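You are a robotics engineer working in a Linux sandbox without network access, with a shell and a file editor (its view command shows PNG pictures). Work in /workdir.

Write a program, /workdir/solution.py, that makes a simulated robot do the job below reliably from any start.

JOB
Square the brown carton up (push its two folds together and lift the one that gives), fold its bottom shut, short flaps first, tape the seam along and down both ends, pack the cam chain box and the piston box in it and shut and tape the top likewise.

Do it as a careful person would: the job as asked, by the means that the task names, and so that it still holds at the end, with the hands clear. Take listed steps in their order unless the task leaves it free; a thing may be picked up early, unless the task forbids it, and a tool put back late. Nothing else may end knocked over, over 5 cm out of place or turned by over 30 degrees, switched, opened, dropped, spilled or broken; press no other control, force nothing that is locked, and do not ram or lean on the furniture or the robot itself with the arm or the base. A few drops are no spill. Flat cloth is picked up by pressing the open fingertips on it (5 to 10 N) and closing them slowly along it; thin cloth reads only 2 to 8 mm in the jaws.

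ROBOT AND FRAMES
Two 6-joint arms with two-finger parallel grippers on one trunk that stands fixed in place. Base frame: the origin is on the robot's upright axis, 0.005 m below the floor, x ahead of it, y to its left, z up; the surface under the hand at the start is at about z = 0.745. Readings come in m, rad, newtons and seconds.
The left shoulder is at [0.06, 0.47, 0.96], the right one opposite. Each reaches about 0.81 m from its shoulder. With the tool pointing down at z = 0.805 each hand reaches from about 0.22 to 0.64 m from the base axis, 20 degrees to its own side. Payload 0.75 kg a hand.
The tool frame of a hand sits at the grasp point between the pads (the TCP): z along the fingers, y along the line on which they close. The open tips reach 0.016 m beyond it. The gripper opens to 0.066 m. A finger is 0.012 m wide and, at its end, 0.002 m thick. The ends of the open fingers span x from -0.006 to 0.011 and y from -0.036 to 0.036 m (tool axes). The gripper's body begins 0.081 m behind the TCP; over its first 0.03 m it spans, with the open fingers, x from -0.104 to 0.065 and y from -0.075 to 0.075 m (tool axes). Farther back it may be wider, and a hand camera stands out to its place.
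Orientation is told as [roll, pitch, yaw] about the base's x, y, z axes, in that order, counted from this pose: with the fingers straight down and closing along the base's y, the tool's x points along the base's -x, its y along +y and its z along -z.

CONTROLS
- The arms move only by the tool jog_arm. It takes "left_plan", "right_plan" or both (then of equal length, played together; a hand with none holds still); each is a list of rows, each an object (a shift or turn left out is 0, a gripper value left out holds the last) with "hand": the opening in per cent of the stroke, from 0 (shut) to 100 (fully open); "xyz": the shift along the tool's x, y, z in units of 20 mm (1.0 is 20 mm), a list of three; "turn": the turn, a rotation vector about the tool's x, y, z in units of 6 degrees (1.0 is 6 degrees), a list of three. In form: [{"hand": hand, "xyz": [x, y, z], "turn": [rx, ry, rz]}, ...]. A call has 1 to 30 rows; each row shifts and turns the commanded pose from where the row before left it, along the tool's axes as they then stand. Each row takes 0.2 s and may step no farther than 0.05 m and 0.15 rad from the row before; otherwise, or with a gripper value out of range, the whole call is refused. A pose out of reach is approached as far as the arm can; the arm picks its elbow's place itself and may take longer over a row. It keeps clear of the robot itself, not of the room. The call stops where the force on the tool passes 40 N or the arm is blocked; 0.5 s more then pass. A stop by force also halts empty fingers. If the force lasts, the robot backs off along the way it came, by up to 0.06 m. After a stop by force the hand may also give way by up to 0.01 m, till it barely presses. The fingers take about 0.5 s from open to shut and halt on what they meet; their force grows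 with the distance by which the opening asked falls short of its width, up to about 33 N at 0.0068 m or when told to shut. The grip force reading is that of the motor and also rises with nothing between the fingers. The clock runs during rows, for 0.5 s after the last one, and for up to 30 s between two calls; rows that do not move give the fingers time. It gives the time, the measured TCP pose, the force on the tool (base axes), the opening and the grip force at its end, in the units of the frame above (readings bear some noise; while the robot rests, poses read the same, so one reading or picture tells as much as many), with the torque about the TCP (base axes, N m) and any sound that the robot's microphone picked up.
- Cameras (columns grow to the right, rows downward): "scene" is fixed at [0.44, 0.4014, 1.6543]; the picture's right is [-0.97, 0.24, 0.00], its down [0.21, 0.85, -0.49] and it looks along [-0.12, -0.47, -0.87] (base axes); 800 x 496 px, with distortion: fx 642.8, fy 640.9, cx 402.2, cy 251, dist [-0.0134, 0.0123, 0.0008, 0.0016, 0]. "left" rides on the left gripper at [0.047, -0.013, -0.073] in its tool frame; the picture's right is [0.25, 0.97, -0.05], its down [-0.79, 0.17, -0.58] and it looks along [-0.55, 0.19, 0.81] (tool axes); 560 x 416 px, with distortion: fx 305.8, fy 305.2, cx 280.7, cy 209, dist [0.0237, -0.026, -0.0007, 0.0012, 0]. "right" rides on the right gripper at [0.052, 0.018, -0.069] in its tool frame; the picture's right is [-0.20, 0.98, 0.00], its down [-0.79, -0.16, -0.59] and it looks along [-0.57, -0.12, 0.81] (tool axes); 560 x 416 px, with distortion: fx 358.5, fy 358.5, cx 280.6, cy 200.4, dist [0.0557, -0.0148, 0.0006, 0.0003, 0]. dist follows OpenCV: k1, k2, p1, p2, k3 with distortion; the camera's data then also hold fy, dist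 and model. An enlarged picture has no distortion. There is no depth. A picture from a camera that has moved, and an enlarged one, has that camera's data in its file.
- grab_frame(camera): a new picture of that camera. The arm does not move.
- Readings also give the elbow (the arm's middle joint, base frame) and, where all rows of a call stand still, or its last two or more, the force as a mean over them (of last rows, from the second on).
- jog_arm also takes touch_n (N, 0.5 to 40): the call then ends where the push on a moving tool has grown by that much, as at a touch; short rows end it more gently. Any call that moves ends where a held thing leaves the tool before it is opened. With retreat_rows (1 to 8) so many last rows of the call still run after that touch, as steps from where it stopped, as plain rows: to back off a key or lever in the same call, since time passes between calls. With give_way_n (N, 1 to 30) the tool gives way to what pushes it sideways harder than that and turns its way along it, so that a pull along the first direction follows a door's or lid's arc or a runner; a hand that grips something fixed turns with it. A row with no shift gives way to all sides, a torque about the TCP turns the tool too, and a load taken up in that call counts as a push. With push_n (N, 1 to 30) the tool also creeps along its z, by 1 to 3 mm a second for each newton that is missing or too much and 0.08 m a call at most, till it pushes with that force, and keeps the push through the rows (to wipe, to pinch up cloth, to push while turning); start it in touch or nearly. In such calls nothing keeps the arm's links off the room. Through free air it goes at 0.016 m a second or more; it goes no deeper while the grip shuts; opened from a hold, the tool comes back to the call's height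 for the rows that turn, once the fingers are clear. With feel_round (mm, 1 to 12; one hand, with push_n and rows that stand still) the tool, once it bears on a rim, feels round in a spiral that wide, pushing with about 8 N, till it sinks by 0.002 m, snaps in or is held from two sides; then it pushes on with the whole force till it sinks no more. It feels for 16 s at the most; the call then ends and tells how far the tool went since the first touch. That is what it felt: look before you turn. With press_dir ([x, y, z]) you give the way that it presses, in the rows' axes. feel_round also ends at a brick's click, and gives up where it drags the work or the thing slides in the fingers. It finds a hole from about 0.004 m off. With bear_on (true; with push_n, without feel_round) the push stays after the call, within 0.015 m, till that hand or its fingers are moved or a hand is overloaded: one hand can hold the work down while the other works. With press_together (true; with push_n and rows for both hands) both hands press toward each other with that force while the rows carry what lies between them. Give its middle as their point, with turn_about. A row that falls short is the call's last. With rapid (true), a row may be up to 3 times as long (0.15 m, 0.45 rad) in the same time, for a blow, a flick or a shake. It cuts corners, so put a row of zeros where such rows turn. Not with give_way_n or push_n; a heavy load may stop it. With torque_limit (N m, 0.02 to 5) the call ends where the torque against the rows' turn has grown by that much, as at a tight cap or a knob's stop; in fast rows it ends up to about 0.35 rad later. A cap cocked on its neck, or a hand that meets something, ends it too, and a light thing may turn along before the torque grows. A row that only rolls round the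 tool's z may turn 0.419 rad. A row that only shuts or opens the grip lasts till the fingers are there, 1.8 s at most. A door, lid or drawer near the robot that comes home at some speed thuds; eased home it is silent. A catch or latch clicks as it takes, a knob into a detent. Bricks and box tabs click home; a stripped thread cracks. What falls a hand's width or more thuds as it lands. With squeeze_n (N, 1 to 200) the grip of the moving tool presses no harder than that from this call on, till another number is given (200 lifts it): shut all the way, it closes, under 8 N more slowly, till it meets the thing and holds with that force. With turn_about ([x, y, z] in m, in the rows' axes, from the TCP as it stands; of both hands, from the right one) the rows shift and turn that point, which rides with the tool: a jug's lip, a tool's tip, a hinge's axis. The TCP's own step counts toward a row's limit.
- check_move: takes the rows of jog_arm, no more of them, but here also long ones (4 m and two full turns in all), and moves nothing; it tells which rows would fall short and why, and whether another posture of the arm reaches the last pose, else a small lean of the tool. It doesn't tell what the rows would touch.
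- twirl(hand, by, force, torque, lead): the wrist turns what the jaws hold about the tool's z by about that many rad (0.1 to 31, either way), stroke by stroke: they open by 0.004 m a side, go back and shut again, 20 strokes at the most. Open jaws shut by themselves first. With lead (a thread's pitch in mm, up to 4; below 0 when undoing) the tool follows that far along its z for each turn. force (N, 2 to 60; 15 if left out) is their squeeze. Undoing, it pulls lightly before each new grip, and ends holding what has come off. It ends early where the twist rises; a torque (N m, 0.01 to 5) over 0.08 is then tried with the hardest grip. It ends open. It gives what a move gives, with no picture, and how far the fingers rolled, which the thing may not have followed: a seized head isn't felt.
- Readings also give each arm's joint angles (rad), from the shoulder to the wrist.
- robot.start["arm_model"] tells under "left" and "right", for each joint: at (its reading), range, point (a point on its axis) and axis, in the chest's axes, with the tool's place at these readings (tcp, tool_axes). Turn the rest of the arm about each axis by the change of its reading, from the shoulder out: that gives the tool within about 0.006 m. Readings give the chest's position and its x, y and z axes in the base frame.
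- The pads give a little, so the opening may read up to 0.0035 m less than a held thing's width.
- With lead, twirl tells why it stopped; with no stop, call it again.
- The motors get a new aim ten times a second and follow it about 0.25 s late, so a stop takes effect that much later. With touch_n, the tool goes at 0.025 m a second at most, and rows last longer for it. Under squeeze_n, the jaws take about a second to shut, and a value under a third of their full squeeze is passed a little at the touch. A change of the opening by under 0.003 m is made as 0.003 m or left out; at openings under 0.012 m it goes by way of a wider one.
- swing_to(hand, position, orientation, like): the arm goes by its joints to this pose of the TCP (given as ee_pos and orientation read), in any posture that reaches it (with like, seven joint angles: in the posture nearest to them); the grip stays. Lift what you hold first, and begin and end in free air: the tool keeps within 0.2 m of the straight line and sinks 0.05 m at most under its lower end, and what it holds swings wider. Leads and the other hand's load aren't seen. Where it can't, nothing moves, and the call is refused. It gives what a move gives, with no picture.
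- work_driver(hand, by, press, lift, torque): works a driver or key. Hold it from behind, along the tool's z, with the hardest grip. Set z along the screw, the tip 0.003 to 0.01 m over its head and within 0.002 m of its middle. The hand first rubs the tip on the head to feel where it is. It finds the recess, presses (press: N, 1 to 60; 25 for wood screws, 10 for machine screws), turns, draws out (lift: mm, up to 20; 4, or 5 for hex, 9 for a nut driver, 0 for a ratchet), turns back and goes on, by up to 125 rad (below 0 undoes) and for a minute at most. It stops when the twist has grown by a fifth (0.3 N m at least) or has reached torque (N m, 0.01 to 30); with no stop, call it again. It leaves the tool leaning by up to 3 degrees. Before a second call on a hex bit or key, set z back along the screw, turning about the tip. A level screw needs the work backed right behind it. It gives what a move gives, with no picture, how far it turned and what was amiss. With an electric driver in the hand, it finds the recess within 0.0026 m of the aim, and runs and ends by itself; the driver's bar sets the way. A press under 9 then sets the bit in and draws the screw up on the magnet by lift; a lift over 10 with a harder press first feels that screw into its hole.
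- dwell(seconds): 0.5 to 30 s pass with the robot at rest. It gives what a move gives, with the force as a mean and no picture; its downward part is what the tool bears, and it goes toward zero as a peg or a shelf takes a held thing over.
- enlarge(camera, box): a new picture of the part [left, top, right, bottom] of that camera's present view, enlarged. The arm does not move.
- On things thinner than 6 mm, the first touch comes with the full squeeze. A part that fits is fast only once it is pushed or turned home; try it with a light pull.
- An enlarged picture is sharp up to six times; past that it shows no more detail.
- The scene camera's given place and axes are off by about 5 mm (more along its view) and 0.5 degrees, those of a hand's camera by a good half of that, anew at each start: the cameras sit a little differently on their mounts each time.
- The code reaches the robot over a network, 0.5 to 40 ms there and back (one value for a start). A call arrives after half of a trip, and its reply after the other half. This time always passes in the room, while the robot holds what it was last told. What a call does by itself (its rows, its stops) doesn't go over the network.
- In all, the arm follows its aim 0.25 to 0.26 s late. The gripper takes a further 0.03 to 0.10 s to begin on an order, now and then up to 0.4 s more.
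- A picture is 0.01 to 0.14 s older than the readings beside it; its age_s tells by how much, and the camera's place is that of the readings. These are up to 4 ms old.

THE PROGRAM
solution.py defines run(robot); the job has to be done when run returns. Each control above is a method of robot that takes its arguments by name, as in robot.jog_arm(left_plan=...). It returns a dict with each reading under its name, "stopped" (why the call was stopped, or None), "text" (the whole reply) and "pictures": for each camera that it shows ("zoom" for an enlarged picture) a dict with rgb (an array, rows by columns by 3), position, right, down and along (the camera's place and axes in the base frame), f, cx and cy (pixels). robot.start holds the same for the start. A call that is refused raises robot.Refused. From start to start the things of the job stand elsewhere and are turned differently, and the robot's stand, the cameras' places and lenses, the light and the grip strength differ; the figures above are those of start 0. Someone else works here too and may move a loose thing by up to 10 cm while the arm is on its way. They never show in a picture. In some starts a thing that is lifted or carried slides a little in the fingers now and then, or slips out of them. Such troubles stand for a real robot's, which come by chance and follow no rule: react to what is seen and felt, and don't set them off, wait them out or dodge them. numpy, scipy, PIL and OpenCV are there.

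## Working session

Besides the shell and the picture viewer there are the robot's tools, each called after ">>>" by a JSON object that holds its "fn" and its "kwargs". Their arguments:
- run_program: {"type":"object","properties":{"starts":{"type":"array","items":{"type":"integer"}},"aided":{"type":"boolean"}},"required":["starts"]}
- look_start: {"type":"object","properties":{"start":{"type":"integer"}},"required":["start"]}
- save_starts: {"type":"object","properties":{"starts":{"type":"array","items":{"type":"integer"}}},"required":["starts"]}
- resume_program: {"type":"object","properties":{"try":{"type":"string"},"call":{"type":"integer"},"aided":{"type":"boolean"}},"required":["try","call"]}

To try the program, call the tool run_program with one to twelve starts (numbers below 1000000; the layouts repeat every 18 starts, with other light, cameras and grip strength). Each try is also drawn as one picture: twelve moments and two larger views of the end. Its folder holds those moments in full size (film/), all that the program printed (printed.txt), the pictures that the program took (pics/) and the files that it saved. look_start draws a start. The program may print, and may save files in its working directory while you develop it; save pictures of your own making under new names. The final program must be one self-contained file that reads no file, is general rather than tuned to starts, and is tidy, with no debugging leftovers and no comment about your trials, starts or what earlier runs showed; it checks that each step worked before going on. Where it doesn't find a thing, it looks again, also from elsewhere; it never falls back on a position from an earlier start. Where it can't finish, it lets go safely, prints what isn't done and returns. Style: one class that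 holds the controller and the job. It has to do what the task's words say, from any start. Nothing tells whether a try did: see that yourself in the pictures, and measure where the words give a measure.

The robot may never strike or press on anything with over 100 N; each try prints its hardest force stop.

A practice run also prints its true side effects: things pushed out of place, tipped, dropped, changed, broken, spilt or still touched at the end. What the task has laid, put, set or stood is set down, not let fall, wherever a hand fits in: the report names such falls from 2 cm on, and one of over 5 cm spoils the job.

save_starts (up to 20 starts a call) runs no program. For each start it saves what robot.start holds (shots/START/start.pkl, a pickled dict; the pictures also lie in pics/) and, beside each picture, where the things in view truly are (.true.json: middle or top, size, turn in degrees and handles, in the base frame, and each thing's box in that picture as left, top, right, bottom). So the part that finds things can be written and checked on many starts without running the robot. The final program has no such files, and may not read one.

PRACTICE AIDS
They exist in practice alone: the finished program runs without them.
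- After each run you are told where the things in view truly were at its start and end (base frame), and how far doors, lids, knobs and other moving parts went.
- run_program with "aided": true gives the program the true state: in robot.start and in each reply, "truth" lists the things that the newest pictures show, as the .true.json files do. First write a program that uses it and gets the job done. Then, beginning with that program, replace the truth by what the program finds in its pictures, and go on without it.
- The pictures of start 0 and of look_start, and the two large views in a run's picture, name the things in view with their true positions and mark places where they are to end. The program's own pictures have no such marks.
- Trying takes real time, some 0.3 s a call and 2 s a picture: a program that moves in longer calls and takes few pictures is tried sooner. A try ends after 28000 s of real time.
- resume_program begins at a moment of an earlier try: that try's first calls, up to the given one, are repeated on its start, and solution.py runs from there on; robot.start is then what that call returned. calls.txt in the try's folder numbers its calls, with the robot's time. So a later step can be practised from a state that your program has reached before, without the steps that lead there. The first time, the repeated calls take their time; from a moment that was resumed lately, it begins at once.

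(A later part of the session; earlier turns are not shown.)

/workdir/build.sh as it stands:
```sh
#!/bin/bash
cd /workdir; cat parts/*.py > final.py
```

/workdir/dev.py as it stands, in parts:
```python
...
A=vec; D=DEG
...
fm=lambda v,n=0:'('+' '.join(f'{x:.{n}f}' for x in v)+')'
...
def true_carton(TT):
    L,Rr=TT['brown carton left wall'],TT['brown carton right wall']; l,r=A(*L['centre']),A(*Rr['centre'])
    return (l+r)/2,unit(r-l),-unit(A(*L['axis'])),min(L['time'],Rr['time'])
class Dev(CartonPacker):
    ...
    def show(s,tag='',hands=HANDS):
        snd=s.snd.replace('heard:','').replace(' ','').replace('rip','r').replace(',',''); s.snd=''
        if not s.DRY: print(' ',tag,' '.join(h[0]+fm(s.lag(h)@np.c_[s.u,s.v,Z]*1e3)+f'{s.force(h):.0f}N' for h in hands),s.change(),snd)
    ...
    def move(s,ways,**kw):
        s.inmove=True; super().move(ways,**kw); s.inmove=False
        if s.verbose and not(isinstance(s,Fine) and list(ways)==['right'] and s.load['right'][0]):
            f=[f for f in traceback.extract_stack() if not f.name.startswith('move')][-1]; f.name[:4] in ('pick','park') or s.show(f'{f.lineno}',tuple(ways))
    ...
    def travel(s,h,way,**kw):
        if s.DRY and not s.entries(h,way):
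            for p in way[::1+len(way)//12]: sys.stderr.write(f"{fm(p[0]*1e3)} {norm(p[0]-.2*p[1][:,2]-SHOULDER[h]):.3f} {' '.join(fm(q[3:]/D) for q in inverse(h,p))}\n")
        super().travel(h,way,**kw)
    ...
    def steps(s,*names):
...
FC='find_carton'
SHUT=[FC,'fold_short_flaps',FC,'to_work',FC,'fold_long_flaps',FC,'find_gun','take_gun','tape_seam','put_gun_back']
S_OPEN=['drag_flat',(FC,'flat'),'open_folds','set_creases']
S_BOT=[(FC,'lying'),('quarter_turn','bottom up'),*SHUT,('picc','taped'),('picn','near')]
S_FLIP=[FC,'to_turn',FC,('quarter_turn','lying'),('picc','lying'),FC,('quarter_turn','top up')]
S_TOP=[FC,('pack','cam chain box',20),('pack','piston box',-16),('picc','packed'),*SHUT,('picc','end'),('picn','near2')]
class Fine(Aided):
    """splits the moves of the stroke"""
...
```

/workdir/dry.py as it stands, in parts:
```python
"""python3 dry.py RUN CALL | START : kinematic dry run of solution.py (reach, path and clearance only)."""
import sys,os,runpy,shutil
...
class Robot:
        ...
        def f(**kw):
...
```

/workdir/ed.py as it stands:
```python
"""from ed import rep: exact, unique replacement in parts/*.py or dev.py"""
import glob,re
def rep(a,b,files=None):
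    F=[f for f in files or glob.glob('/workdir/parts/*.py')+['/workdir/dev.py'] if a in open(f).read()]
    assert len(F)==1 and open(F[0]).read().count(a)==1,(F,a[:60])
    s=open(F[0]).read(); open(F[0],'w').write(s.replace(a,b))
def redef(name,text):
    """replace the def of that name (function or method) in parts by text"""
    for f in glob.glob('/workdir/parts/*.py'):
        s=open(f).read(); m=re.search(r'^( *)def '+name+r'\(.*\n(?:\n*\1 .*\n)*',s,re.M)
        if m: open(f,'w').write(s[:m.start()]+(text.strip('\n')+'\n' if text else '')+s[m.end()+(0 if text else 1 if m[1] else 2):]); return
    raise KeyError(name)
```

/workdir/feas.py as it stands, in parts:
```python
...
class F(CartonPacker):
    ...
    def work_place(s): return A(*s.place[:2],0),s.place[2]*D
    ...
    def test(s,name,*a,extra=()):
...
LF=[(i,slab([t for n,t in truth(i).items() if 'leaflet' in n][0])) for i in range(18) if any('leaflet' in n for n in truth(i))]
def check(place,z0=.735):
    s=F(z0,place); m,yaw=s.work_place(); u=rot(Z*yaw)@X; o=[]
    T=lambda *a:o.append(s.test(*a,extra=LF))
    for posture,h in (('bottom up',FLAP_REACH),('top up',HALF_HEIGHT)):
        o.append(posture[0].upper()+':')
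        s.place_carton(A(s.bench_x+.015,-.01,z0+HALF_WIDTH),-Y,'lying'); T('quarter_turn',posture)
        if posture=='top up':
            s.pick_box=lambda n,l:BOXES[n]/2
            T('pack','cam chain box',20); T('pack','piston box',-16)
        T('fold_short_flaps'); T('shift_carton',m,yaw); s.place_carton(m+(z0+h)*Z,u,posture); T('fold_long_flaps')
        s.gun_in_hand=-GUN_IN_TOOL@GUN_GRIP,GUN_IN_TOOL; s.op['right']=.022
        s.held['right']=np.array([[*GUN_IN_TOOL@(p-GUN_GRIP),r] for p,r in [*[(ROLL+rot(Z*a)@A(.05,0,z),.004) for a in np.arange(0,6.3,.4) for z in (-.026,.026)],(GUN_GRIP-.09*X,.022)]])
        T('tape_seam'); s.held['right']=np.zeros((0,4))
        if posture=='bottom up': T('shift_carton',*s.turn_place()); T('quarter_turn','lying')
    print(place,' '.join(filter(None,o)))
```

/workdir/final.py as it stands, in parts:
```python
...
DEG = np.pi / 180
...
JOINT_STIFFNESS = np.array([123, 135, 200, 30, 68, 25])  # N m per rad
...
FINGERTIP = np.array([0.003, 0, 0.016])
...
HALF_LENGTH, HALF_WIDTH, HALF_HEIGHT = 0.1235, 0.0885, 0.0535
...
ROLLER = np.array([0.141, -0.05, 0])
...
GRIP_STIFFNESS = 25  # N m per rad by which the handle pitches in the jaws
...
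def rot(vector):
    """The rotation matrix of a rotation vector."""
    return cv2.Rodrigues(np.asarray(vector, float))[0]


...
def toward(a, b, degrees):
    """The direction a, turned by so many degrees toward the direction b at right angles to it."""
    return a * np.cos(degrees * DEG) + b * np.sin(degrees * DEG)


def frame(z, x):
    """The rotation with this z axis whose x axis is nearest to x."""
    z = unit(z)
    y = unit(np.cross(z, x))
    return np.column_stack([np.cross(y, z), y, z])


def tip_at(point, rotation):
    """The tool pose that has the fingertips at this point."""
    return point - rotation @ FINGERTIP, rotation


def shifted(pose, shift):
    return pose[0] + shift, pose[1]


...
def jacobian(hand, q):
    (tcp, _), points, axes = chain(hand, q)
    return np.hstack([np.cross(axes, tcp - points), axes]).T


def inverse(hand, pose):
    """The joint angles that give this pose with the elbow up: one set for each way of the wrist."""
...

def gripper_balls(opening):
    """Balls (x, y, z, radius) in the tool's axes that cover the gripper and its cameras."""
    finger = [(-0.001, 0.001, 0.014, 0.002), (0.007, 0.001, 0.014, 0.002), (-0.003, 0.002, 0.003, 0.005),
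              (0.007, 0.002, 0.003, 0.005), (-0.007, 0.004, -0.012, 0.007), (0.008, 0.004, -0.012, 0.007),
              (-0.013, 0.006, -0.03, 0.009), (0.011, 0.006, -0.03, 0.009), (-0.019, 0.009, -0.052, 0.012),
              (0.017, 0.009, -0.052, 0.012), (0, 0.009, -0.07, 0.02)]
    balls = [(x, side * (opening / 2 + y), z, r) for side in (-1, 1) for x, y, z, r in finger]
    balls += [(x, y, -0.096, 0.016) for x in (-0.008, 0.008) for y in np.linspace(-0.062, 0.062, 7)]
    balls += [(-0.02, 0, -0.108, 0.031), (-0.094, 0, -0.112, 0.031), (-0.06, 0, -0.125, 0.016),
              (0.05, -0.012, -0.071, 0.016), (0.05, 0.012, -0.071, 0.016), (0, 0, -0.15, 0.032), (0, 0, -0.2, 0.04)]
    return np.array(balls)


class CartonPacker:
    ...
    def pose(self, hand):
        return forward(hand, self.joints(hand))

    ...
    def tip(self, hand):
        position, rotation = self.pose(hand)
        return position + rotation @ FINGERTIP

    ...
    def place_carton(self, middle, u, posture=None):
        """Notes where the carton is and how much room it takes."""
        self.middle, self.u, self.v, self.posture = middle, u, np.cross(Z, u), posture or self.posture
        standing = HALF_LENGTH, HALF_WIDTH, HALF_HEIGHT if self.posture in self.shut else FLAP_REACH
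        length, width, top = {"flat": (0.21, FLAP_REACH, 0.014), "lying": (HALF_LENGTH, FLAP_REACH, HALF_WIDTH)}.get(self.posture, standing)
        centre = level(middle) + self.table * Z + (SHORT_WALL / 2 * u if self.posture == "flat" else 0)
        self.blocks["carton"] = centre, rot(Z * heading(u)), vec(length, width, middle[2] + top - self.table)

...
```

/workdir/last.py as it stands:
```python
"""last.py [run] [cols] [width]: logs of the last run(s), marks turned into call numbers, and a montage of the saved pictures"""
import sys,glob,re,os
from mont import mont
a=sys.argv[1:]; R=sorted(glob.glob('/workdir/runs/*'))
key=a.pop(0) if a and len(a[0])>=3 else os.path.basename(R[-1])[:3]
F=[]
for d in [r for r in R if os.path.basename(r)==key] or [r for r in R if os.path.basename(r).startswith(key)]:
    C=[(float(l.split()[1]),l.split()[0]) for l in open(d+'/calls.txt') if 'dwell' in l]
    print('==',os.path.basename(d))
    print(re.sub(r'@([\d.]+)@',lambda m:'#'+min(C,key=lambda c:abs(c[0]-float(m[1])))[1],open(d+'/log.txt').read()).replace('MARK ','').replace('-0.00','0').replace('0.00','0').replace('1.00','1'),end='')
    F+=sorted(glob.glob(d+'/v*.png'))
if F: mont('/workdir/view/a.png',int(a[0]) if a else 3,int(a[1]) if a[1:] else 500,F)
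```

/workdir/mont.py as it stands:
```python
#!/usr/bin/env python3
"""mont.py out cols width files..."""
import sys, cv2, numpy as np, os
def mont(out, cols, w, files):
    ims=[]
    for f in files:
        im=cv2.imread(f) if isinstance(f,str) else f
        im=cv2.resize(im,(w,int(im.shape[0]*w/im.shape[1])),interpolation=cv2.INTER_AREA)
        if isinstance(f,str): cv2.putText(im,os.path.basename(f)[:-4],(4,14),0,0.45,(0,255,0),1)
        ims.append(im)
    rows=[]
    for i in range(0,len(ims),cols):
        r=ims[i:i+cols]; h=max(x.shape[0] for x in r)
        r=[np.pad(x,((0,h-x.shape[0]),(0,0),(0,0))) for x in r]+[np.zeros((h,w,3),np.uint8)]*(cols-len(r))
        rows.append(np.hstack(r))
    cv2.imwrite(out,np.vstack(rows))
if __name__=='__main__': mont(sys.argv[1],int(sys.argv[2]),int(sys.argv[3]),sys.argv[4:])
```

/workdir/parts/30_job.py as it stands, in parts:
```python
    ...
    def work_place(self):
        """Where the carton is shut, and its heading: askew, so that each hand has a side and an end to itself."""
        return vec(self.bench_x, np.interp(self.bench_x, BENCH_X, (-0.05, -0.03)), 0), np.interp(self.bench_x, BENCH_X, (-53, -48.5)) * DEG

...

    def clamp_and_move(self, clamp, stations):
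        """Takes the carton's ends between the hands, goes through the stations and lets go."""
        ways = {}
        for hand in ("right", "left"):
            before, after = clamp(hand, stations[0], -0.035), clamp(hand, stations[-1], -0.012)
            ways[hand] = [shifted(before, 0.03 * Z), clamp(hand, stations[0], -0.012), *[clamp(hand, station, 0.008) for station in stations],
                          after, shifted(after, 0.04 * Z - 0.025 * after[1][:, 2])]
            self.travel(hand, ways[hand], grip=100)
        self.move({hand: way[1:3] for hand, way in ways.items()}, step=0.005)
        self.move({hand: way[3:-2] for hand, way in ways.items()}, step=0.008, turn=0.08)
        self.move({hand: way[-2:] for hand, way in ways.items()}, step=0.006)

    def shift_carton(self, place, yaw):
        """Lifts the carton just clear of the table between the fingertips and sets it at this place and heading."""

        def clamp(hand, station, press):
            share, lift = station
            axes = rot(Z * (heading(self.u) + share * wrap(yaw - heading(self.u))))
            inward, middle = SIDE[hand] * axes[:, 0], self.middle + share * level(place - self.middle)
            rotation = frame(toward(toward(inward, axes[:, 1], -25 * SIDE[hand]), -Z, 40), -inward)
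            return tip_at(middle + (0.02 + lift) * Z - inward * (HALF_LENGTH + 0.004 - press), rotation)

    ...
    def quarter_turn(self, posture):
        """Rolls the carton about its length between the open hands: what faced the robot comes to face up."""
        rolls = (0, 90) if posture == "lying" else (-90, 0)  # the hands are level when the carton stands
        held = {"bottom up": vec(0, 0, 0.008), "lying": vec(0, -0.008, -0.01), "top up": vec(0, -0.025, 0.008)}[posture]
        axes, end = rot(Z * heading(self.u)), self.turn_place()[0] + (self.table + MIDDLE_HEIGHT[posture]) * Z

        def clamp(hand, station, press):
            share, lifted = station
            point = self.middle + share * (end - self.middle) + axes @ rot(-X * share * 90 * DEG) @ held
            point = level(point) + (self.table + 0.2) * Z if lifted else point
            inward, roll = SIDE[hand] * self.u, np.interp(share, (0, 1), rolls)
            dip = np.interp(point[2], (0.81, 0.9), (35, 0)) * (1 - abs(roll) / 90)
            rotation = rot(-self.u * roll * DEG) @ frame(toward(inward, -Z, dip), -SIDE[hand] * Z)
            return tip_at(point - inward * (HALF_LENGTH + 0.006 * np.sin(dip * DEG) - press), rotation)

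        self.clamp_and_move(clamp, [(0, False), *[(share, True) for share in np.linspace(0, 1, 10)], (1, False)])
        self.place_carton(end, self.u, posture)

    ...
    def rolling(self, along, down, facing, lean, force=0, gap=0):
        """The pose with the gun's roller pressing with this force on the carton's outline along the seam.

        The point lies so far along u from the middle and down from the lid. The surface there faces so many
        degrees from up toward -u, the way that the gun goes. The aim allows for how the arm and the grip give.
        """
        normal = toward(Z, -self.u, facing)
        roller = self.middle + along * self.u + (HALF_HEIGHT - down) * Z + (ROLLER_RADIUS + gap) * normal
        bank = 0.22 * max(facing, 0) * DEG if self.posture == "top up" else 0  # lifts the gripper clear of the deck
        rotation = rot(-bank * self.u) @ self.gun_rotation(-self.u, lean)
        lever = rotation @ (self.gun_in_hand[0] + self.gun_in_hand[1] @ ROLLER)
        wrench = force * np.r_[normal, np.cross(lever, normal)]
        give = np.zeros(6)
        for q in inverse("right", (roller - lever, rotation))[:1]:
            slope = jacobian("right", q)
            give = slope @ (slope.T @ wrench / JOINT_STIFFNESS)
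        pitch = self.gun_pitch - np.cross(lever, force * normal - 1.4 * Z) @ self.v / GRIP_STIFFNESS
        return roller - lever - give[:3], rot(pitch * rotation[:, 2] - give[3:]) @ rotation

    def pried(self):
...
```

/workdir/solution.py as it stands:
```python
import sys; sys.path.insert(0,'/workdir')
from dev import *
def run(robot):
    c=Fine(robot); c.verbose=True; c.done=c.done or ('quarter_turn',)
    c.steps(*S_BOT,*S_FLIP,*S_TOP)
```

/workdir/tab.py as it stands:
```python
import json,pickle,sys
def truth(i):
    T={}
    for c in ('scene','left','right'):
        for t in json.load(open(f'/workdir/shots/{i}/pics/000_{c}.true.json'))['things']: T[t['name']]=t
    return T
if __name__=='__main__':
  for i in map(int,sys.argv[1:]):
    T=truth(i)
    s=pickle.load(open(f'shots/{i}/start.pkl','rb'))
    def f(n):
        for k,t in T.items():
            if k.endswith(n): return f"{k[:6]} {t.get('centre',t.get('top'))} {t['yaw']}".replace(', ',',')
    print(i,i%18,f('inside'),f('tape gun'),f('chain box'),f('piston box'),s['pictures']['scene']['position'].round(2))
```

View /workdir/view/a.png

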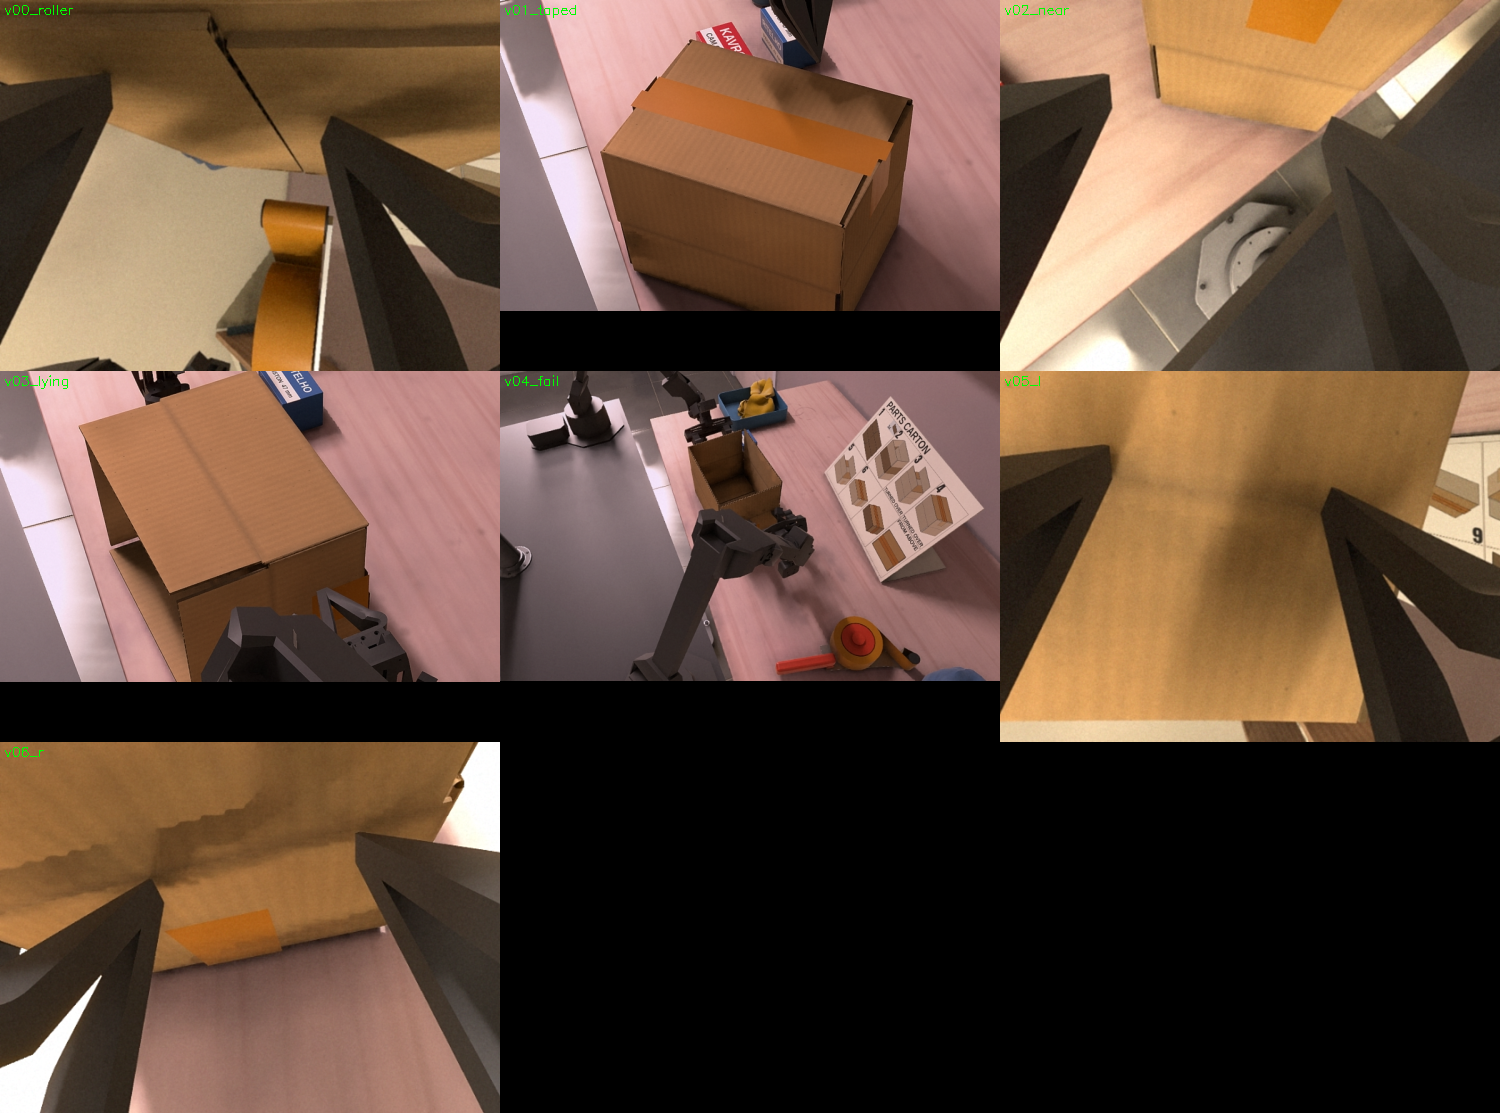

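```bash
cd /workdir && python3 - <<'E'
from ed import *
rep('''def gripper_balls(opening):''','''def pressing(hand, pose, force, point=FINGERTIP):
    """The aim with which the soft arm, held at this pose, presses with this force at a point of the tool."""
    give = np.zeros(6)
    for q in inverse(hand, pose)[:1]:
        slope = jacobian(hand, q)
        give = slope @ (slope.T @ np.r_[force, np.cross(pose[1] @ point, force)] / JOINT_STIFFNESS)
    return pose[0] + give[:3], rot(give[3:]) @ pose[1]


def gripper_balls(opening):''')
rep('''        lever = rotation @ (self.gun_in_hand[0] + self.gun_in_hand[1] @ ROLLER)
        wrench = force * np.r_[normal, np.cross(lever, normal)]
        give = np.zeros(6)
        for q in inverse("right", (roller - lever, rotation))[:1]:
            slope = jacobian("right", q)
            give = slope @ (slope.T @ wrench / JOINT_STIFFNESS)
        pitch = self.gun_pitch - np.cross(lever, force * normal - 1.4 * Z) @ self.v / GRIP_STIFFNESS
        return roller - lever - give[:3], rot(pitch * rotation[:, 2] - give[3:]) @ rotation
''','''        point = self.gun_in_hand[0] + self.gun_in_hand[1] @ ROLLER
        pitch = self.gun_pitch - np.cross(rotation @ point, force * normal - 1.4 * Z) @ self.v / GRIP_STIFFNESS
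        position, rotation = pressing("right", (roller - rotation @ point, rotation), -force * normal, point)
        return position, rotation @ rot(pitch * Z)
''')
redef('clamp_and_move','''
    def clamp_and_move(self, clamp, stations):
        """Takes the carton's ends between the open hands, which squares it, goes through the stations and lets go.

        clamp(hand, station) gives the pose in which the hand touches its end and the way that it presses.
        """
        ways = {}
        for hand in ("right", "left"):
            touches = [clamp(hand, station) for station in stations]
            (first, inward), (last, back) = touches[0], touches[-1]
            ways[hand] = [shifted(first, 0.03 * Z - 0.035 * inward), shifted(first, -0.012 * inward), first,
                          *[pressing(hand, pose, 8 * direction) for pose, direction in touches],
                          last, shifted(last, -0.012 * back), shifted(last, 0.045 * Z - 0.035 * back)]
            self.travel(hand, ways[hand], grip=100)
        self.move({hand: way[1:4] for hand, way in ways.items()}, step=0.005)
        self.move({hand: way[4:-3] for hand, way in ways.items()}, step=0.008, turn=0.08)
        self.move({hand: way[-3:] for hand, way in ways.items()}, step=0.006)
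''')
rep('''        def clamp(hand, station, press):
            share, lift = station''','''        def clamp(hand, station):
            share, lift = station''')
rep("(HALF_LENGTH + 0.004 - press), rotation)","(HALF_LENGTH + 0.004), rotation), inward")
rep("def clamp(hand, station, press):","def clamp(hand, station):")
rep("0.006 * np.sin(dip * DEG) - press), rotation)","0.006 * np.sin(dip * DEG)), rotation), inward")
open('solution.py','w').write("""import sys; sys.path.insert(0,'/workdir')
from dev import *
class T(Fine):
    def play(s,paths,grip=None):
        if s.DRY or len(paths)<2 or len(paths['left'])<30 or not any(f.name=='quarter_turn' for f in traceback.extract_stack()): return super().play(paths,grip)
        n=len(paths['left']); cuts=[0,14,n-17,*range(n-12,n+1,3)]
        for a,b in zip(cuts,cuts[1:]):
            super().play({h:P[a:b] for h,P in paths.items()}); s.show(f'{b} '+fm(s.reply['left_wrist_force'])+fm((s.tip('left')-true_carton(s.TT)[0])*1e3))
def run(robot):
    c=T(robot); c.verbose=True
    c.steps(*S_BOT,*S_FLIP,*S_TOP)
""")
E
python3 dry.py 052 190
```

```text
 pack  l.table:-8 l.piston:11 l.cam:4; pack  l.table:-5 l.piston:3; take_gun  r.table:1 r.gun:-30; tape_seam  r.deck:10 r.arm:-6 r.Fm:3 l.arm:2; put_gun_back  r.Ft:5 r.table:-19 r.gun:-26;dry ok
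```

>>> {"fn": "resume_program", "kwargs": {"try": "052_start14", "call": 190, "aided": true}}

```text
start 14: the program ran to its end; ended at 567 s after 25 calls; force stops 1, the hardest at 41 N; side effects: parts carton right is still touched; parts carton left is still touched; picture: runs/053_start14/film.png
truly, at the start (base frame, m): brown carton middle [0.39, -0.14, 0.749], turned -87.0 degrees; cam chain box middle [0.37, 0.198, 0.761], turned -102.0 degrees; brown carton inside top [0.346, -0.142, 0.836], turned -87.0 degrees; piston box middle [0.479, 0.224, 0.773], turned -32.0 degrees; brown carton left wall middle [0.389, -0.105, 0.756], turned to 2.0 degrees (shut 90.0, open 0.0); brown carton left bottom flap middle [0.299, -0.109, 0.756], turned to 0.0 degrees (shut 90.0, open 0.0); brown carton front bottom flap middle [0.297, -0.145, 0.749], turned to 0.0 degrees (shut 90.0, open 0.0); brown carton left top flap middle [0.479, -0.101, 0.756], turned to 0.0 degrees (shut 90.0, open 0.0); brown carton front top flap middle [0.484, -0.136, 0.749], turned to 0.0 degrees (shut 90.0, open 0.0); brown carton back wall middle [0.398, -0.31, 0.759], turned to 178.0 degrees (shut 90.0, open 0.0); brown carton back bottom flap middle [0.305, -0.314, 0.759], turned to 0.0 degrees (shut 90.0, open 0.0); brown carton back top flap middle [0.492, -0.306, 0.759], turned to 0.0 degrees (shut 90.0, open 0.0); brown carton right wall middle [0.4, -0.345, 0.752], turned to 2.0 degrees (shut 90.0, open 0.0); brown carton right bottom flap middle [0.31, -0.349, 0.752], turned to -0.0 degrees (shut 90.0, open 0.0); brown carton right top flap middle [0.49, -0.341, 0.752], turned to -0.0 degrees (shut 90.0, open 0.0); red tape gun middle [0.438, -0.503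, 0.776], turned -14.0 degrees
truly, at the end (base frame, m): brown carton middle [0.486, 0.002, 0.8], turned -90.0 degrees; piston box middle [0.533, 0.24, 0.773], turned -90.0 degrees; brown carton left top flap middle [0.4, 0.12, 0.89], turned to 1.3 degrees (shut 90.0, open 0.0); brown carton right top flap middle [0.399, -0.122, 0.89], turned to 0.1 degrees (shut 90.0, open 0.0); brown carton right wall middle [0.399, -0.122, 0.8], turned to 87.8 degrees (shut 90.0, open 0.0); brown carton left wall middle [0.4, 0.121, 0.8], turned to 87.8 degrees (shut 90.0, open 0.0); brown carton right bottom flap middle [0.398, -0.079, 0.753], turned to 89.9 degrees (shut 90.0, open 0.0); brown carton left bottom flap middle [0.401, 0.078, 0.753], turned to 89.9 degrees (shut 90.0, open 0.0); brown carton front top flap middle [0.487, 0.002, 0.894], turned to -1.2 degrees (shut 90.0, open 0.0); brown carton back top flap middle [0.313, -0.004, 0.894], turned to 1.1 degrees (shut 90.0, open 0.0); brown carton back wall middle [0.313, -0.004, 0.8], turned to 92.2 degrees (shut 90.0, open 0.0); brown carton front bottom flap middle [0.443, 0.002, 0.749], turned to 90.2 degrees (shut 90.0, open 0.0); brown carton back bottom flap middle [0.356, -0.004, 0.749], turned to 90.2 degrees (shut 90.0, open 0.0); carton leaflet middle [0.775, -0.204, 0.88], turned -101.0 degrees; red tape gun middle [0.442, -0.503, 0.776], turned -15.0 degrees; blue towel tub middle [0.64, 0.424, 0.775], turned -94.0 degrees
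truly, parts that move: brown carton left wall turns from 90 (shut) to 0 (open) degrees: 2 at the start, 2 to 87.8 on the way, 87.8 at the end; brown carton left bottom flap turns from 90 (shut) to 0 (open) degrees: 0 at the start, 0 to 90.1 on the way, 89.9 at the end; brown carton front bottom flap turns from 90 (shut) to 0 (open) degrees: 0 at the start, 0 to 90.3 on the way, 90.2 at the end; brown carton left top flap turns from 90 (shut) to 0 (open) degrees: 0 at the start, 0 to 10.3 on the way, 1.3 at the end; brown carton front top flap turns from 90 (shut) to 0 (open) degrees: 0 at the start, -2.4 to 2.2 on the way, -1.2 at the end; brown carton back wall turns from 90 (shut) to 0 (open) degrees: 178 at the start, 92.2 to 178 on the way, 92.2 at the end; brown carton back bottom flap turns from 90 (shut) to 0 (open) degrees: 0 at the start, 0 to 90.3 on the way, 90.2 at the end; brown carton back top flap turns from 90 (shut) to 0 (open) degrees: 0 at the start, 0 to 1.2 on the way, 1.1 at the end
```

```bash
cd /workdir && python3 last.py
```

```text
== 053_start14
from 052_start14
  581 r(9 7 -2)21N l(-8 10 3)18N (402 2 839)-88 t(-1 -0.03 0) 
  14 (2 15 -10)(-29 124 13) l(-7 8 2)18N r(9 7 -5)17N (401 2 937)-88 t(-1 -0.04 0.06) 
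  37 (-11 17 5)(3 125 31) l(-10 12 -3)21N r(9 4 -4)21N (396 2 915)-89 t(-0.18 -0.01 0.98) 
  42 (-8 20 4)(8 125 29) l(-10 12 -3)22N r(9 5 -2)20N (396 2 899)-89 t(0 0 1) 
  45 (-11 20 4)(8 126 30) l(-10 12 -4)23N r(10 5 -4)25N (396 1 872)-89 
  48 (-8 20 4)(8 126 30) l(-11 11 -4)22N r(11 5 -4)24N (396 2 847)-89 
  51 (-10 18 7)(1 126 51) l(-8 6 -2)22N r(12 7 -4)22N t[10 0 -1 1] (398 -2 804)-90 t(0 0.03 1) 
FAIL quarter_turn a move was stopped (stopped in row 3 (right hand): the force on the tool passed its limit at 41 N (the readings are from after the stop); the commanded pose is now the measured one) [613, 582, 66, 345, 8, 137, 64, 312]
   l(-0 -0 -0)2N r(0 0 0)4N t[1 0 -1 1] (400 -1 800)-90 t(0 0 1) 
```

```bash
cd /workdir && python3 - <<'E'
from ed import *
rep('''            dip = np.interp(point[2], (0.81, 0.9), (35, 0)) * (1 - abs(roll) / 90)
            rotation = rot(-self.u * roll * DEG) @ frame(toward(inward, -Z, dip), -SIDE[hand] * Z)
            return tip_at(point - inward * (HALF_LENGTH + 0.006 * np.sin(dip * DEG)), rotation), inward
''','''            return tip_at(point - inward * HALF_LENGTH, rot(-self.u * roll * DEG) @ frame(inward, -Z)), inward
''')
rep("range(n-12,n+1,3)","range(n-12,n+1,6)",['solution.py'])
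E
python3 dry.py 052 190
```

```text
 quarter_turn  l.cam:2; pack  l.table:-8 l.piston:11 l.cam:4; pack  l.table:-5 l.piston:3; take_gun  r.table:1 r.gun:-30; tape_seam  r.deck:10 r.arm:-6 r.Fm:3 l.arm:2; put_gun_back  r.Ft:8 r.table:-19 r.gun:-26;dry ok
```

```bash
cd /workdir && python3 - <<'E'
from ed import *
rep("@ frame(inward, -Z)), inward","@ frame(toward(inward, -Z, 6), -Z)), inward")
rep("vec(0, -0.025, 0.008)","vec(0, -0.028, 0.008)")
E
python3 dry.py 052 190
```

```text
 quarter_turn  l.cam:8; pack  l.table:-8 l.piston:11 l.cam:4; pack  l.table:-5 l.piston:3; take_gun  r.table:1 r.gun:-30; tape_seam  r.deck:10 r.arm:-6 r.Fm:3 l.arm:2; put_gun_back  r.Ft:6 r.table:-19 r.gun:-26;dry ok
```

>>> {"fn": "resume_program", "kwargs": {"try": "052_start14", "call": 190, "aided": true}}

```text
start 14: the program ran to its end; ended at 793 s after 88 calls; force stops 0; side effects: parts carton back top is still touched; parts carton front top is still touched; carton gun is still touched; picture: runs/054_start14/film.png
truly, at the start (base frame, m): brown carton middle [0.39, -0.14, 0.749], turned -87.0 degrees; cam chain box middle [0.37, 0.198, 0.761], turned -102.0 degrees; brown carton inside top [0.346, -0.142, 0.836], turned -87.0 degrees; piston box middle [0.479, 0.224, 0.773], turned -32.0 degrees; brown carton left wall middle [0.389, -0.105, 0.756], turned to 2.0 degrees (shut 90.0, open 0.0); brown carton left bottom flap middle [0.299, -0.109, 0.756], turned to 0.0 degrees (shut 90.0, open 0.0); brown carton front bottom flap middle [0.297, -0.145, 0.749], turned to 0.0 degrees (shut 90.0, open 0.0); brown carton left top flap middle [0.479, -0.101, 0.756], turned to 0.0 degrees (shut 90.0, open 0.0); brown carton front top flap middle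 [0.484, -0.136, 0.749], turned to 0.0 degrees (shut 90.0, open 0.0); brown carton back wall middle [0.398, -0.31, 0.759], turned to 178.0 degrees (shut 90.0, open 0.0); brown carton back bottom flap middle [0.305, -0.314, 0.759], turned to 0.0 degrees (shut 90.0, open 0.0); brown carton back top flap middle [0.492, -0.306, 0.759], turned to 0.0 degrees (shut 90.0, open 0.0); brown carton right wall middle [0.4, -0.345, 0.752], turned to 2.0 degrees (shut 90.0, open 0.0); brown carton right bottom flap middle [0.31, -0.349, 0.752], turned to -0.0 degrees (shut 90.0, open 0.0); brown carton right top flap middle [0.49, -0.341, 0.752], turned to -0.0 degrees (shut 90.0, open 0.0); red tape gun middle [0.438, -0.503, 0.776], turned -14.0 degrees
truly, at the end (base frame, m): brown carton middle [0.457, 0.019, 0.8], turned -57.0 degrees; cam chain box middle [0.414, -0.011, 0.768], turned -55.0 degrees; piston box middle [0.355, -0.05, 0.778], turned -58.0 degrees; brown carton left top flap middle [0.344, 0.035, 0.845], turned to 91.4 degrees (shut 90.0, open 0.0); brown carton left wall middle [0.319, 0.07, 0.8], turned to 87.8 degrees (shut 90.0, open 0.0); red tape gun middle [0.525, -0.579, 0.975], turned -61.0 degrees; brown carton front top flap middle [0.421, -0.004, 0.85], turned to 90.3 degrees (shut 90.0, open 0.0); brown carton back top flap middle [0.352, -0.058, 0.85], turned to 90.3 degrees (shut 90.0, open 0.0); brown carton left bottom flap middle [0.344, 0.035, 0.753], turned to 89.7 degrees (shut 90.0, open 0.0); brown carton back wall middle [0.316, -0.082, 0.8], turned to 92.2 degrees (shut 90.0, open 0.0); brown carton front bottom flap middle [0.421, -0.004, 0.749], turned to 90.0 degrees (shut 90.0, open 0.0); brown carton right top flap middle [0.428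, -0.098, 0.846], turned to 90.1 degrees (shut 90.0, open 0.0); brown carton right wall middle [0.453, -0.133, 0.8], turned to 87.8 degrees (shut 90.0, open 0.0); blue work t-shirt middle [0.591, -0.744, 0.793], its own corners (two of the hem, then the upper outer ends) [[0.542, -0.839, 0.749], [0.563, -0.809, 0.749], [0.624, -0.843, 0.778], [0.61, -0.842, 0.751]], the middle of its top edge [0.616, -0.688, 0.827], 12% lying open
truly, parts that move: brown carton left wall turns from 90 (shut) to 0 (open) degrees: 2 at the start, 2 to 87.8 on the way, 87.8 at the end; brown carton left bottom flap turns from 90 (shut) to 0 (open) degrees: 0 at the start, 0 to 90 on the way, 89.7 at the end; brown carton front bottom flap turns from 90 (shut) to 0 (open) degrees: 0 at the start, 0 to 90.1 on the way, 90 at the end; brown carton left top flap turns from 90 (shut) to 0 (open) degrees: 0 at the start, 0 to 149.9 on the way, 91.4 at the end; brown carton front top flap turns from 90 (shut) to 0 (open) degrees: 0 at the start, -1.2 to 90.3 on the way, 90.3 at the end; brown carton back wall turns from 90 (shut) to 0 (open) degrees: 178 at the start, 92.2 to 178 on the way, 92.2 at the end; brown carton back bottom flap turns from 90 (shut) to 0 (open) degrees: 0 at the start, 0 to 90.2 on the way, 90.2 at the end; brown carton back top flap turns from 90 (shut) to 0 (open) degrees: 0 at the start, 0 to 90.3 on the way, 90.3 at the end
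```

```bash
cd /workdir && python3 last.py
```

```text
== 054_start14
from 052_start14
  581 r(9 8 -3)20N l(-9 10 2)21N (402 2 839)-88 t(-1 -0.03 0) 
  14 (-6 18 -8)(-33 124 11) l(-8 8 2)20N r(9 7 -4)20N (400 2 939)-88 t(-1 -0.04 0.06) 
  38 (-11 18 4)(3 125 34) l(-11 11 -1)21N r(8 4 -5)23N (397 4 914)-89 t(-0.12 -0.02 0.99) 
  43 (-6 16 5)(6 124 34) l(-12 12 0)18N r(8 5 -4)22N (398 4 892)-89 t(0 -0.02 1) 
  49 (-10 17 7)(7 125 34) l(-12 12 -1)21N r(9 5 -4)21N (398 4 843)-89 
  55 (-11 20 10)(7 126 31) l(-12 12 -1)25N r(8 5 1)26N (398 3 800)-89 t(0 0 1) 
  582 r(8 5 1)26N l(-12 12 -1)25N  
  583 r(-1 -1 -1)16N l(-0 1 1)15N  
quarter_turn #207 w88 b[90 90 90 90] t[-0 0 -1 1] (398 3 800)-89 t(0 0 1) 
  493 l(1 1 -1)14N  
  495 l(0 2 3)19N  
pack #219 w88 b[90 90 90 90] t[-0 0 -1 1] (398 3 800)-89 t(0 0 1) 
  493 l(-0 -1 -2)18N  
  495 l(0 -1 3)22N (400 2 800)-89 
pack #229 w88 b[90 90 90 90] t[-0 0 -1 1] (400 2 800)-89 t(0 0 1) 
  633 l(4 -0 4)7N r(-6 -3 2)11N t[146 148 -1 1] (400 3 800)-90 
  635 l(-1 -0 1)9N r(-0 -1 -2)16N t[92 90 -1 1] 
fold_short_flaps #240 w88 b[90 90? 90 90?] t[92 90 -1 1] (400 3 800)-90 t(0 0 1) 
  581 r(13 5 -7)20N l(-15 7 -5)19N (401 3 800)-92 
  582 r(13 19 12)20N l(-3 -2 2)24N t[91 90 -1 1] (386 -32 800)-57 
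  583 r(-2 -1 1)9N l(0 -0 2)15N  
to_work #249 w88 b[90 90? 90 90?] t[91 90 -1 1] (386 -32 800)-57 t(0 0 1) 
  646 l(1 6 7)12N r(-0 3 8)14N t[91 90 88 90] 
  649 l(-0 2 2)18N t[91 90 53 90] 
  650 l(0 -1 3)16N  
  651 l(0 -1 -1)8N  
  652 l(6 -2 21)18N t[91 90 90 90] 
  653 r(-0 0 0)16N  
fold_long_flaps #264 w88 b[90 90? 90 90?] t[91 90 90 90] (386 -32 800)-57 t(0 0 1) 
  675 r(-0 -2 -1)7N  
  679 r(2 -1 3)9N  
take_gun #274 w88 b[90 90? 90 90?] t[91 90 90 90] (386 -32 800)-57 t(0 0 1) 
FAIL tape_seam the right hand has no way to [ 0.46 -0.13  1.09] [746, 74, 417]
   l(6 -2 21)17N r(3 -2 -1)16N  
```

```bash
cd /workdir && python3 - <<'E'
from feas import *
def tape(place,posture,z0=.74,bx=None):
    s=F(z0,place); m,yaw=s.work_place(); u=rot(Z*yaw)@X
    s.place_carton(m+(z0+MIDDLE_HEIGHT[posture])*Z,u,posture); a=s.test('fold_long_flaps',extra=LF)
    s.gun_in_hand=-GUN_IN_TOOL@GUN_GRIP+A(.008,0,0),GUN_IN_TOOL; s.op['right']=.022
    s.held['right']=np.array([[*GUN_IN_TOOL@(p-GUN_GRIP),r] for p,r in [*[(ROLL+rot(Z*a)@A(.05,0,z),.004) for a in np.arange(0,6.3,.4) for z in (-.026,.026)],(GUN_GRIP-.09*X,.022)]])
    return (a.replace('fold_long','F')+s.test('tape_seam',extra=LF).replace('tape_seam',''))
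for x,y in ((.34,-.05),(.38,-.035)):
  for posture in ('bottom up','top up'):
    print(x,posture,' | '.join(f'{h}'+tape((x,y,h),posture) for h in (-62,-57,-53,-49,-45,-41)))
E
```

```text
0.34 bottom up -62 Xr | -57 j7 | -53 | -49 | -45 | -41F s8
0.34 top up -62 Xr | -57 Xr | -53 L0:11 | -49 L0:5 L10:11 | -45F s6 d10 s7 L0:0 L10:-0 | -41F Xa d5 L0:-3 L10:-4
0.38 bottom up -62F r590 Xr | -57 r595 j3 L0:9 | -53 L0:1 L10:6 | -49 L0:-5 L10:-5 | -45 L0:-12 L10:-5 | -41F s5 L0:-17 L2:15 L10:-6
0.38 top up -62 Xr | -57 Xr | -53 r590 j4 L0:-21 L10:-8 | -49 L0:-19 L10:-22 | -45 L0:-33 L2:1 L10:-15 | -41F s7 s7 L0:-32 L2:-6 L10:-14
```

```bash
cd /workdir && python3 - <<'E'
from ed import *
rep("SHUT=[FC,'fold_short_flaps',FC,'to_work',FC,","SHUT=[FC,")
rep("('quarter_turn','bottom up'),","('quarter_turn','bottom up'),FC,'fold_short_flaps',FC,'to_work',")
rep("('quarter_turn','top up')]","('quarter_turn','top up'),FC,'to_work']")
rep("('picc','packed'),","('picc','packed'),FC,'fold_short_flaps',")
rep("(-53, -48.5)","(-52, -47.5)")
open('solution.py','w').write("""import sys; sys.path.insert(0,'/workdir')
from dev import *
def run(robot):
    c=Fine(robot); c.verbose=True
    c.steps(*S_BOT,*S_FLIP,*S_TOP)
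""")
E
python3 dry.py 054 207
```

```text
 pack  l.table:-8 l.piston:11 l.cam:4; pack  l.table:-5 l.piston:3; fold_short_flaps  r.Fm:12; take_gun  r.table:1 r.gun:-30; tape_seam  r.deck:10 r.arm:-6 r.Fm:6 l.arm:6; put_gun_back  r.Ft:3 r.table:-19 r.gun:-26;dry ok
```

>>> {"fn": "resume_program", "kwargs": {"try": "054_start14", "call": 207, "aided": true}}

```text
start 14: the program ran to its end; ended at 769 s after 60 calls; force stops 1, the hardest at 40 N; side effects: parts carton back is still touched; parts carton right top is still touched; parts carton front top is still touched; picture: runs/055_start14/film.png
truly, at the start (base frame, m): brown carton middle [0.39, -0.14, 0.749], turned -87.0 degrees; cam chain box middle [0.37, 0.198, 0.761], turned -102.0 degrees; brown carton inside top [0.346, -0.142, 0.836], turned -87.0 degrees; piston box middle [0.479, 0.224, 0.773], turned -32.0 degrees; brown carton left wall middle [0.389, -0.105, 0.756], turned to 2.0 degrees (shut 90.0, open 0.0); brown carton left bottom flap middle [0.299, -0.109, 0.756], turned to 0.0 degrees (shut 90.0, open 0.0); brown carton front bottom flap middle [0.297, -0.145, 0.749], turned to 0.0 degrees (shut 90.0, open 0.0); brown carton left top flap middle [0.479, -0.101, 0.756], turned to 0.0 degrees (shut 90.0, open 0.0); brown carton front top flap middle [0.484, -0.136, 0.749], turned to 0.0 degrees (shut 90.0, open 0.0); brown carton back wall middle [0.398, -0.31, 0.759], turned to 178.0 degrees (shut 90.0, open 0.0); brown carton back bottom flap middle [0.305, -0.314, 0.759], turned to 0.0 degrees (shut 90.0, open 0.0); brown carton back top flap middle [0.492, -0.306, 0.759], turned to 0.0 degrees (shut 90.0, open 0.0); brown carton right wall middle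 [0.4, -0.345, 0.752], turned to 2.0 degrees (shut 90.0, open 0.0); brown carton right bottom flap middle [0.31, -0.349, 0.752], turned to -0.0 degrees (shut 90.0, open 0.0); brown carton right top flap middle [0.49, -0.341, 0.752], turned to -0.0 degrees (shut 90.0, open 0.0); red tape gun middle [0.438, -0.503, 0.776], turned -14.0 degrees
truly, at the end (base frame, m): brown carton middle [0.356, 0.002, 0.818], turned -88.0 degrees; cam chain box middle [0.333, -0.003, 0.783], turned -88.0 degrees; brown carton front top flap middle [0.345, 0.001, 0.911], turned to -1.6 degrees (shut 90.0, open 0.0); brown carton right top flap middle [0.266, -0.084, 0.845], turned to 101.2 degrees (shut 90.0, open 0.0); brown carton right wall middle [0.273, -0.126, 0.807], turned to 87.7 degrees (shut 90.0, open 0.0); brown carton left top flap middle [0.263, 0.074, 0.852], turned to 92.6 degrees (shut 90.0, open 0.0); brown carton front bottom flap middle [0.319, 0.001, 0.762], turned to 90.0 degrees (shut 90.0, open 0.0); brown carton back top flap middle [0.173, -0.01, 0.889], turned to 1.0 degrees (shut 90.0, open 0.0); brown carton back wall middle [0.184, -0.01, 0.796], turned to 92.3 degrees (shut 90.0, open 0.0); brown carton left wall middle [0.266, 0.118, 0.807], turned to 87.7 degrees (shut 90.0, open 0.0); brown carton left bottom flap middle [0.275, 0.075, 0.761], turned to 89.7 degrees (shut 90.0, open 0.0)
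truly, parts that move: brown carton left wall turns from 90 (shut) to 0 (open) degrees: 2 at the start, 2 to 87.9 on the way, 87.7 at the end; brown carton left bottom flap turns from 90 (shut) to 0 (open) degrees: 0 at the start, 0 to 90 on the way, 89.7 at the end; brown carton front bottom flap turns from 90 (shut) to 0 (open) degrees: 0 at the start, 0 to 90.1 on the way, 90 at the end; brown carton left top flap turns from 90 (shut) to 0 (open) degrees: 0 at the start, 0 to 152.2 on the way, 92.6 at the end; brown carton front top flap turns from 90 (shut) to 0 (open) degrees: 0 at the start, -15.3 to 2.2 on the way, -1.6 at the end; brown carton back wall turns from 90 (shut) to 0 (open) degrees: 178 at the start, 92.1 to 178 on the way, 92.3 at the end; brown carton back bottom flap turns from 90 (shut) to 0 (open) degrees: 0 at the start, 0 to 0 on the way, 0 at the end; brown carton back top flap turns from 90 (shut) to 0 (open) degrees: 0 at the start, -37.2 to 1.2 on the way, 1 at the end
```

```bash
cd /workdir && python3 last.py
```

```text
== 055_start14
from 054_start14
  581 r(13 7 -7)17N l(-15 7 -5)20N (396 4 802)-91 t(0 -0.01 1) 
  582 r(18 17 -1)15N l(-2 -6 -3)20N (340 -70 800)-53 t(0 0 1) 
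  583 r(-0 -0 1)9N l(0 0 1)14N (338 -69 800)-52 
to_work #216 w88 b[90 90? 90 90?] t[-0 0 -1 1] (338 -69 800)-52 t(0 0 1) 
  493 l(-1 1 -2)24N  
  495 l(-0 -0 3)22N  
pack #229 w88 b[90 90? 90 90?] t[-0 0 -1 1] (338 -69 800)-52 t(0 0 1) 
  493 l(1 3 -2)21N  
  495 l(-1 0 3)21N (341 -67 800)-52 
pack #240 w88 b[90 90? 90 90?] t[-0 0 -1 1] (341 -67 800)-52 t(0 0 1) 
  633 l(4 0 4)8N r(-6 1 1)10N t[150 148 -1 1] (340 -67 800)-53 
  635 l(-0 -0 2)9N r(1 -2 -1)16N t[93 90 -1 1] 
fold_short_flaps #251 w88 b[90 90? 90 90?] t[93 90 -1 1] (340 -67 800)-53 t(0 0 1) 
  646 l(14 17 53)36N r(1 1 2)12N t[93 91 2 1] (286 -46 800)-102 
  649 l(-1 1 5)14N t[93 94 0 1] (287 -27 800)-100 t(-0.01 0 1) 
FAIL fold_long_flaps a move was stopped (stopped in row 5 (left hand): the force on the tool passed its limit at 40 N (the readings are from after the stop); the commanded pose is now the measured one) [650, 348, 66, 345, 137, 64, 312]
   l(1 2 -1)7N r(-1 0 1)2N t[93 101 -2 1] (270 -4 807)-88 t(-0.12 0 0.99) 
```

```bash
cd /workdir && ls runs/055_start14/film; sed -n 206,218p runs/055_start14/calls.txt | tr '\n' ';'; echo; sed -n 250,268p runs/055_start14/calls.txt | tr '\n' ';'; python3 - <<'E'
from mont import mont
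import glob
mont('view/a.png',4,400,sorted(glob.glob('runs/055_start14/film/*'))[:11])
E
```

```text
00_519s.png
01_548s.png
02_580s.png
03_580s.png
04_614s.png
05_648s.png
06_657s.png
07_705s.png
08_764s.png
09_764s.png
10_769s.png
11_769s.png
206 556.6 s jog_arm;207 557.6 s dwell;208 561.0 s jog_arm;209 562.7 s jog_arm;210 569.3 s jog_arm;211 570.0 s jog_arm;212 571.7 s jog_arm;213 575.3 s jog_arm;214 580.2 s jog_arm;215 584.0 s jog_arm;216 585.0 s dwell;217 586.2 s swing_to;218 588.0 s swing_to;
250 709.8 s jog_arm;251 710.9 s dwell;252 717.4 s jog_arm;253 719.5 s jog_arm;254 726.1 s jog_arm;255 729.7 s jog_arm;256 730.4 s swing_to;257 732.1 s jog_arm;258 738.0 s jog_arm;259 763.5 s dwell;260 765.8 s jog_arm;261 767.4 s jog_arm;262 768.2 s swing_to;263 768.9 s swing_to;264 769.0 s grab_frame;265 769.0 s grab_frame;266 769.0 s grab_frame;
```

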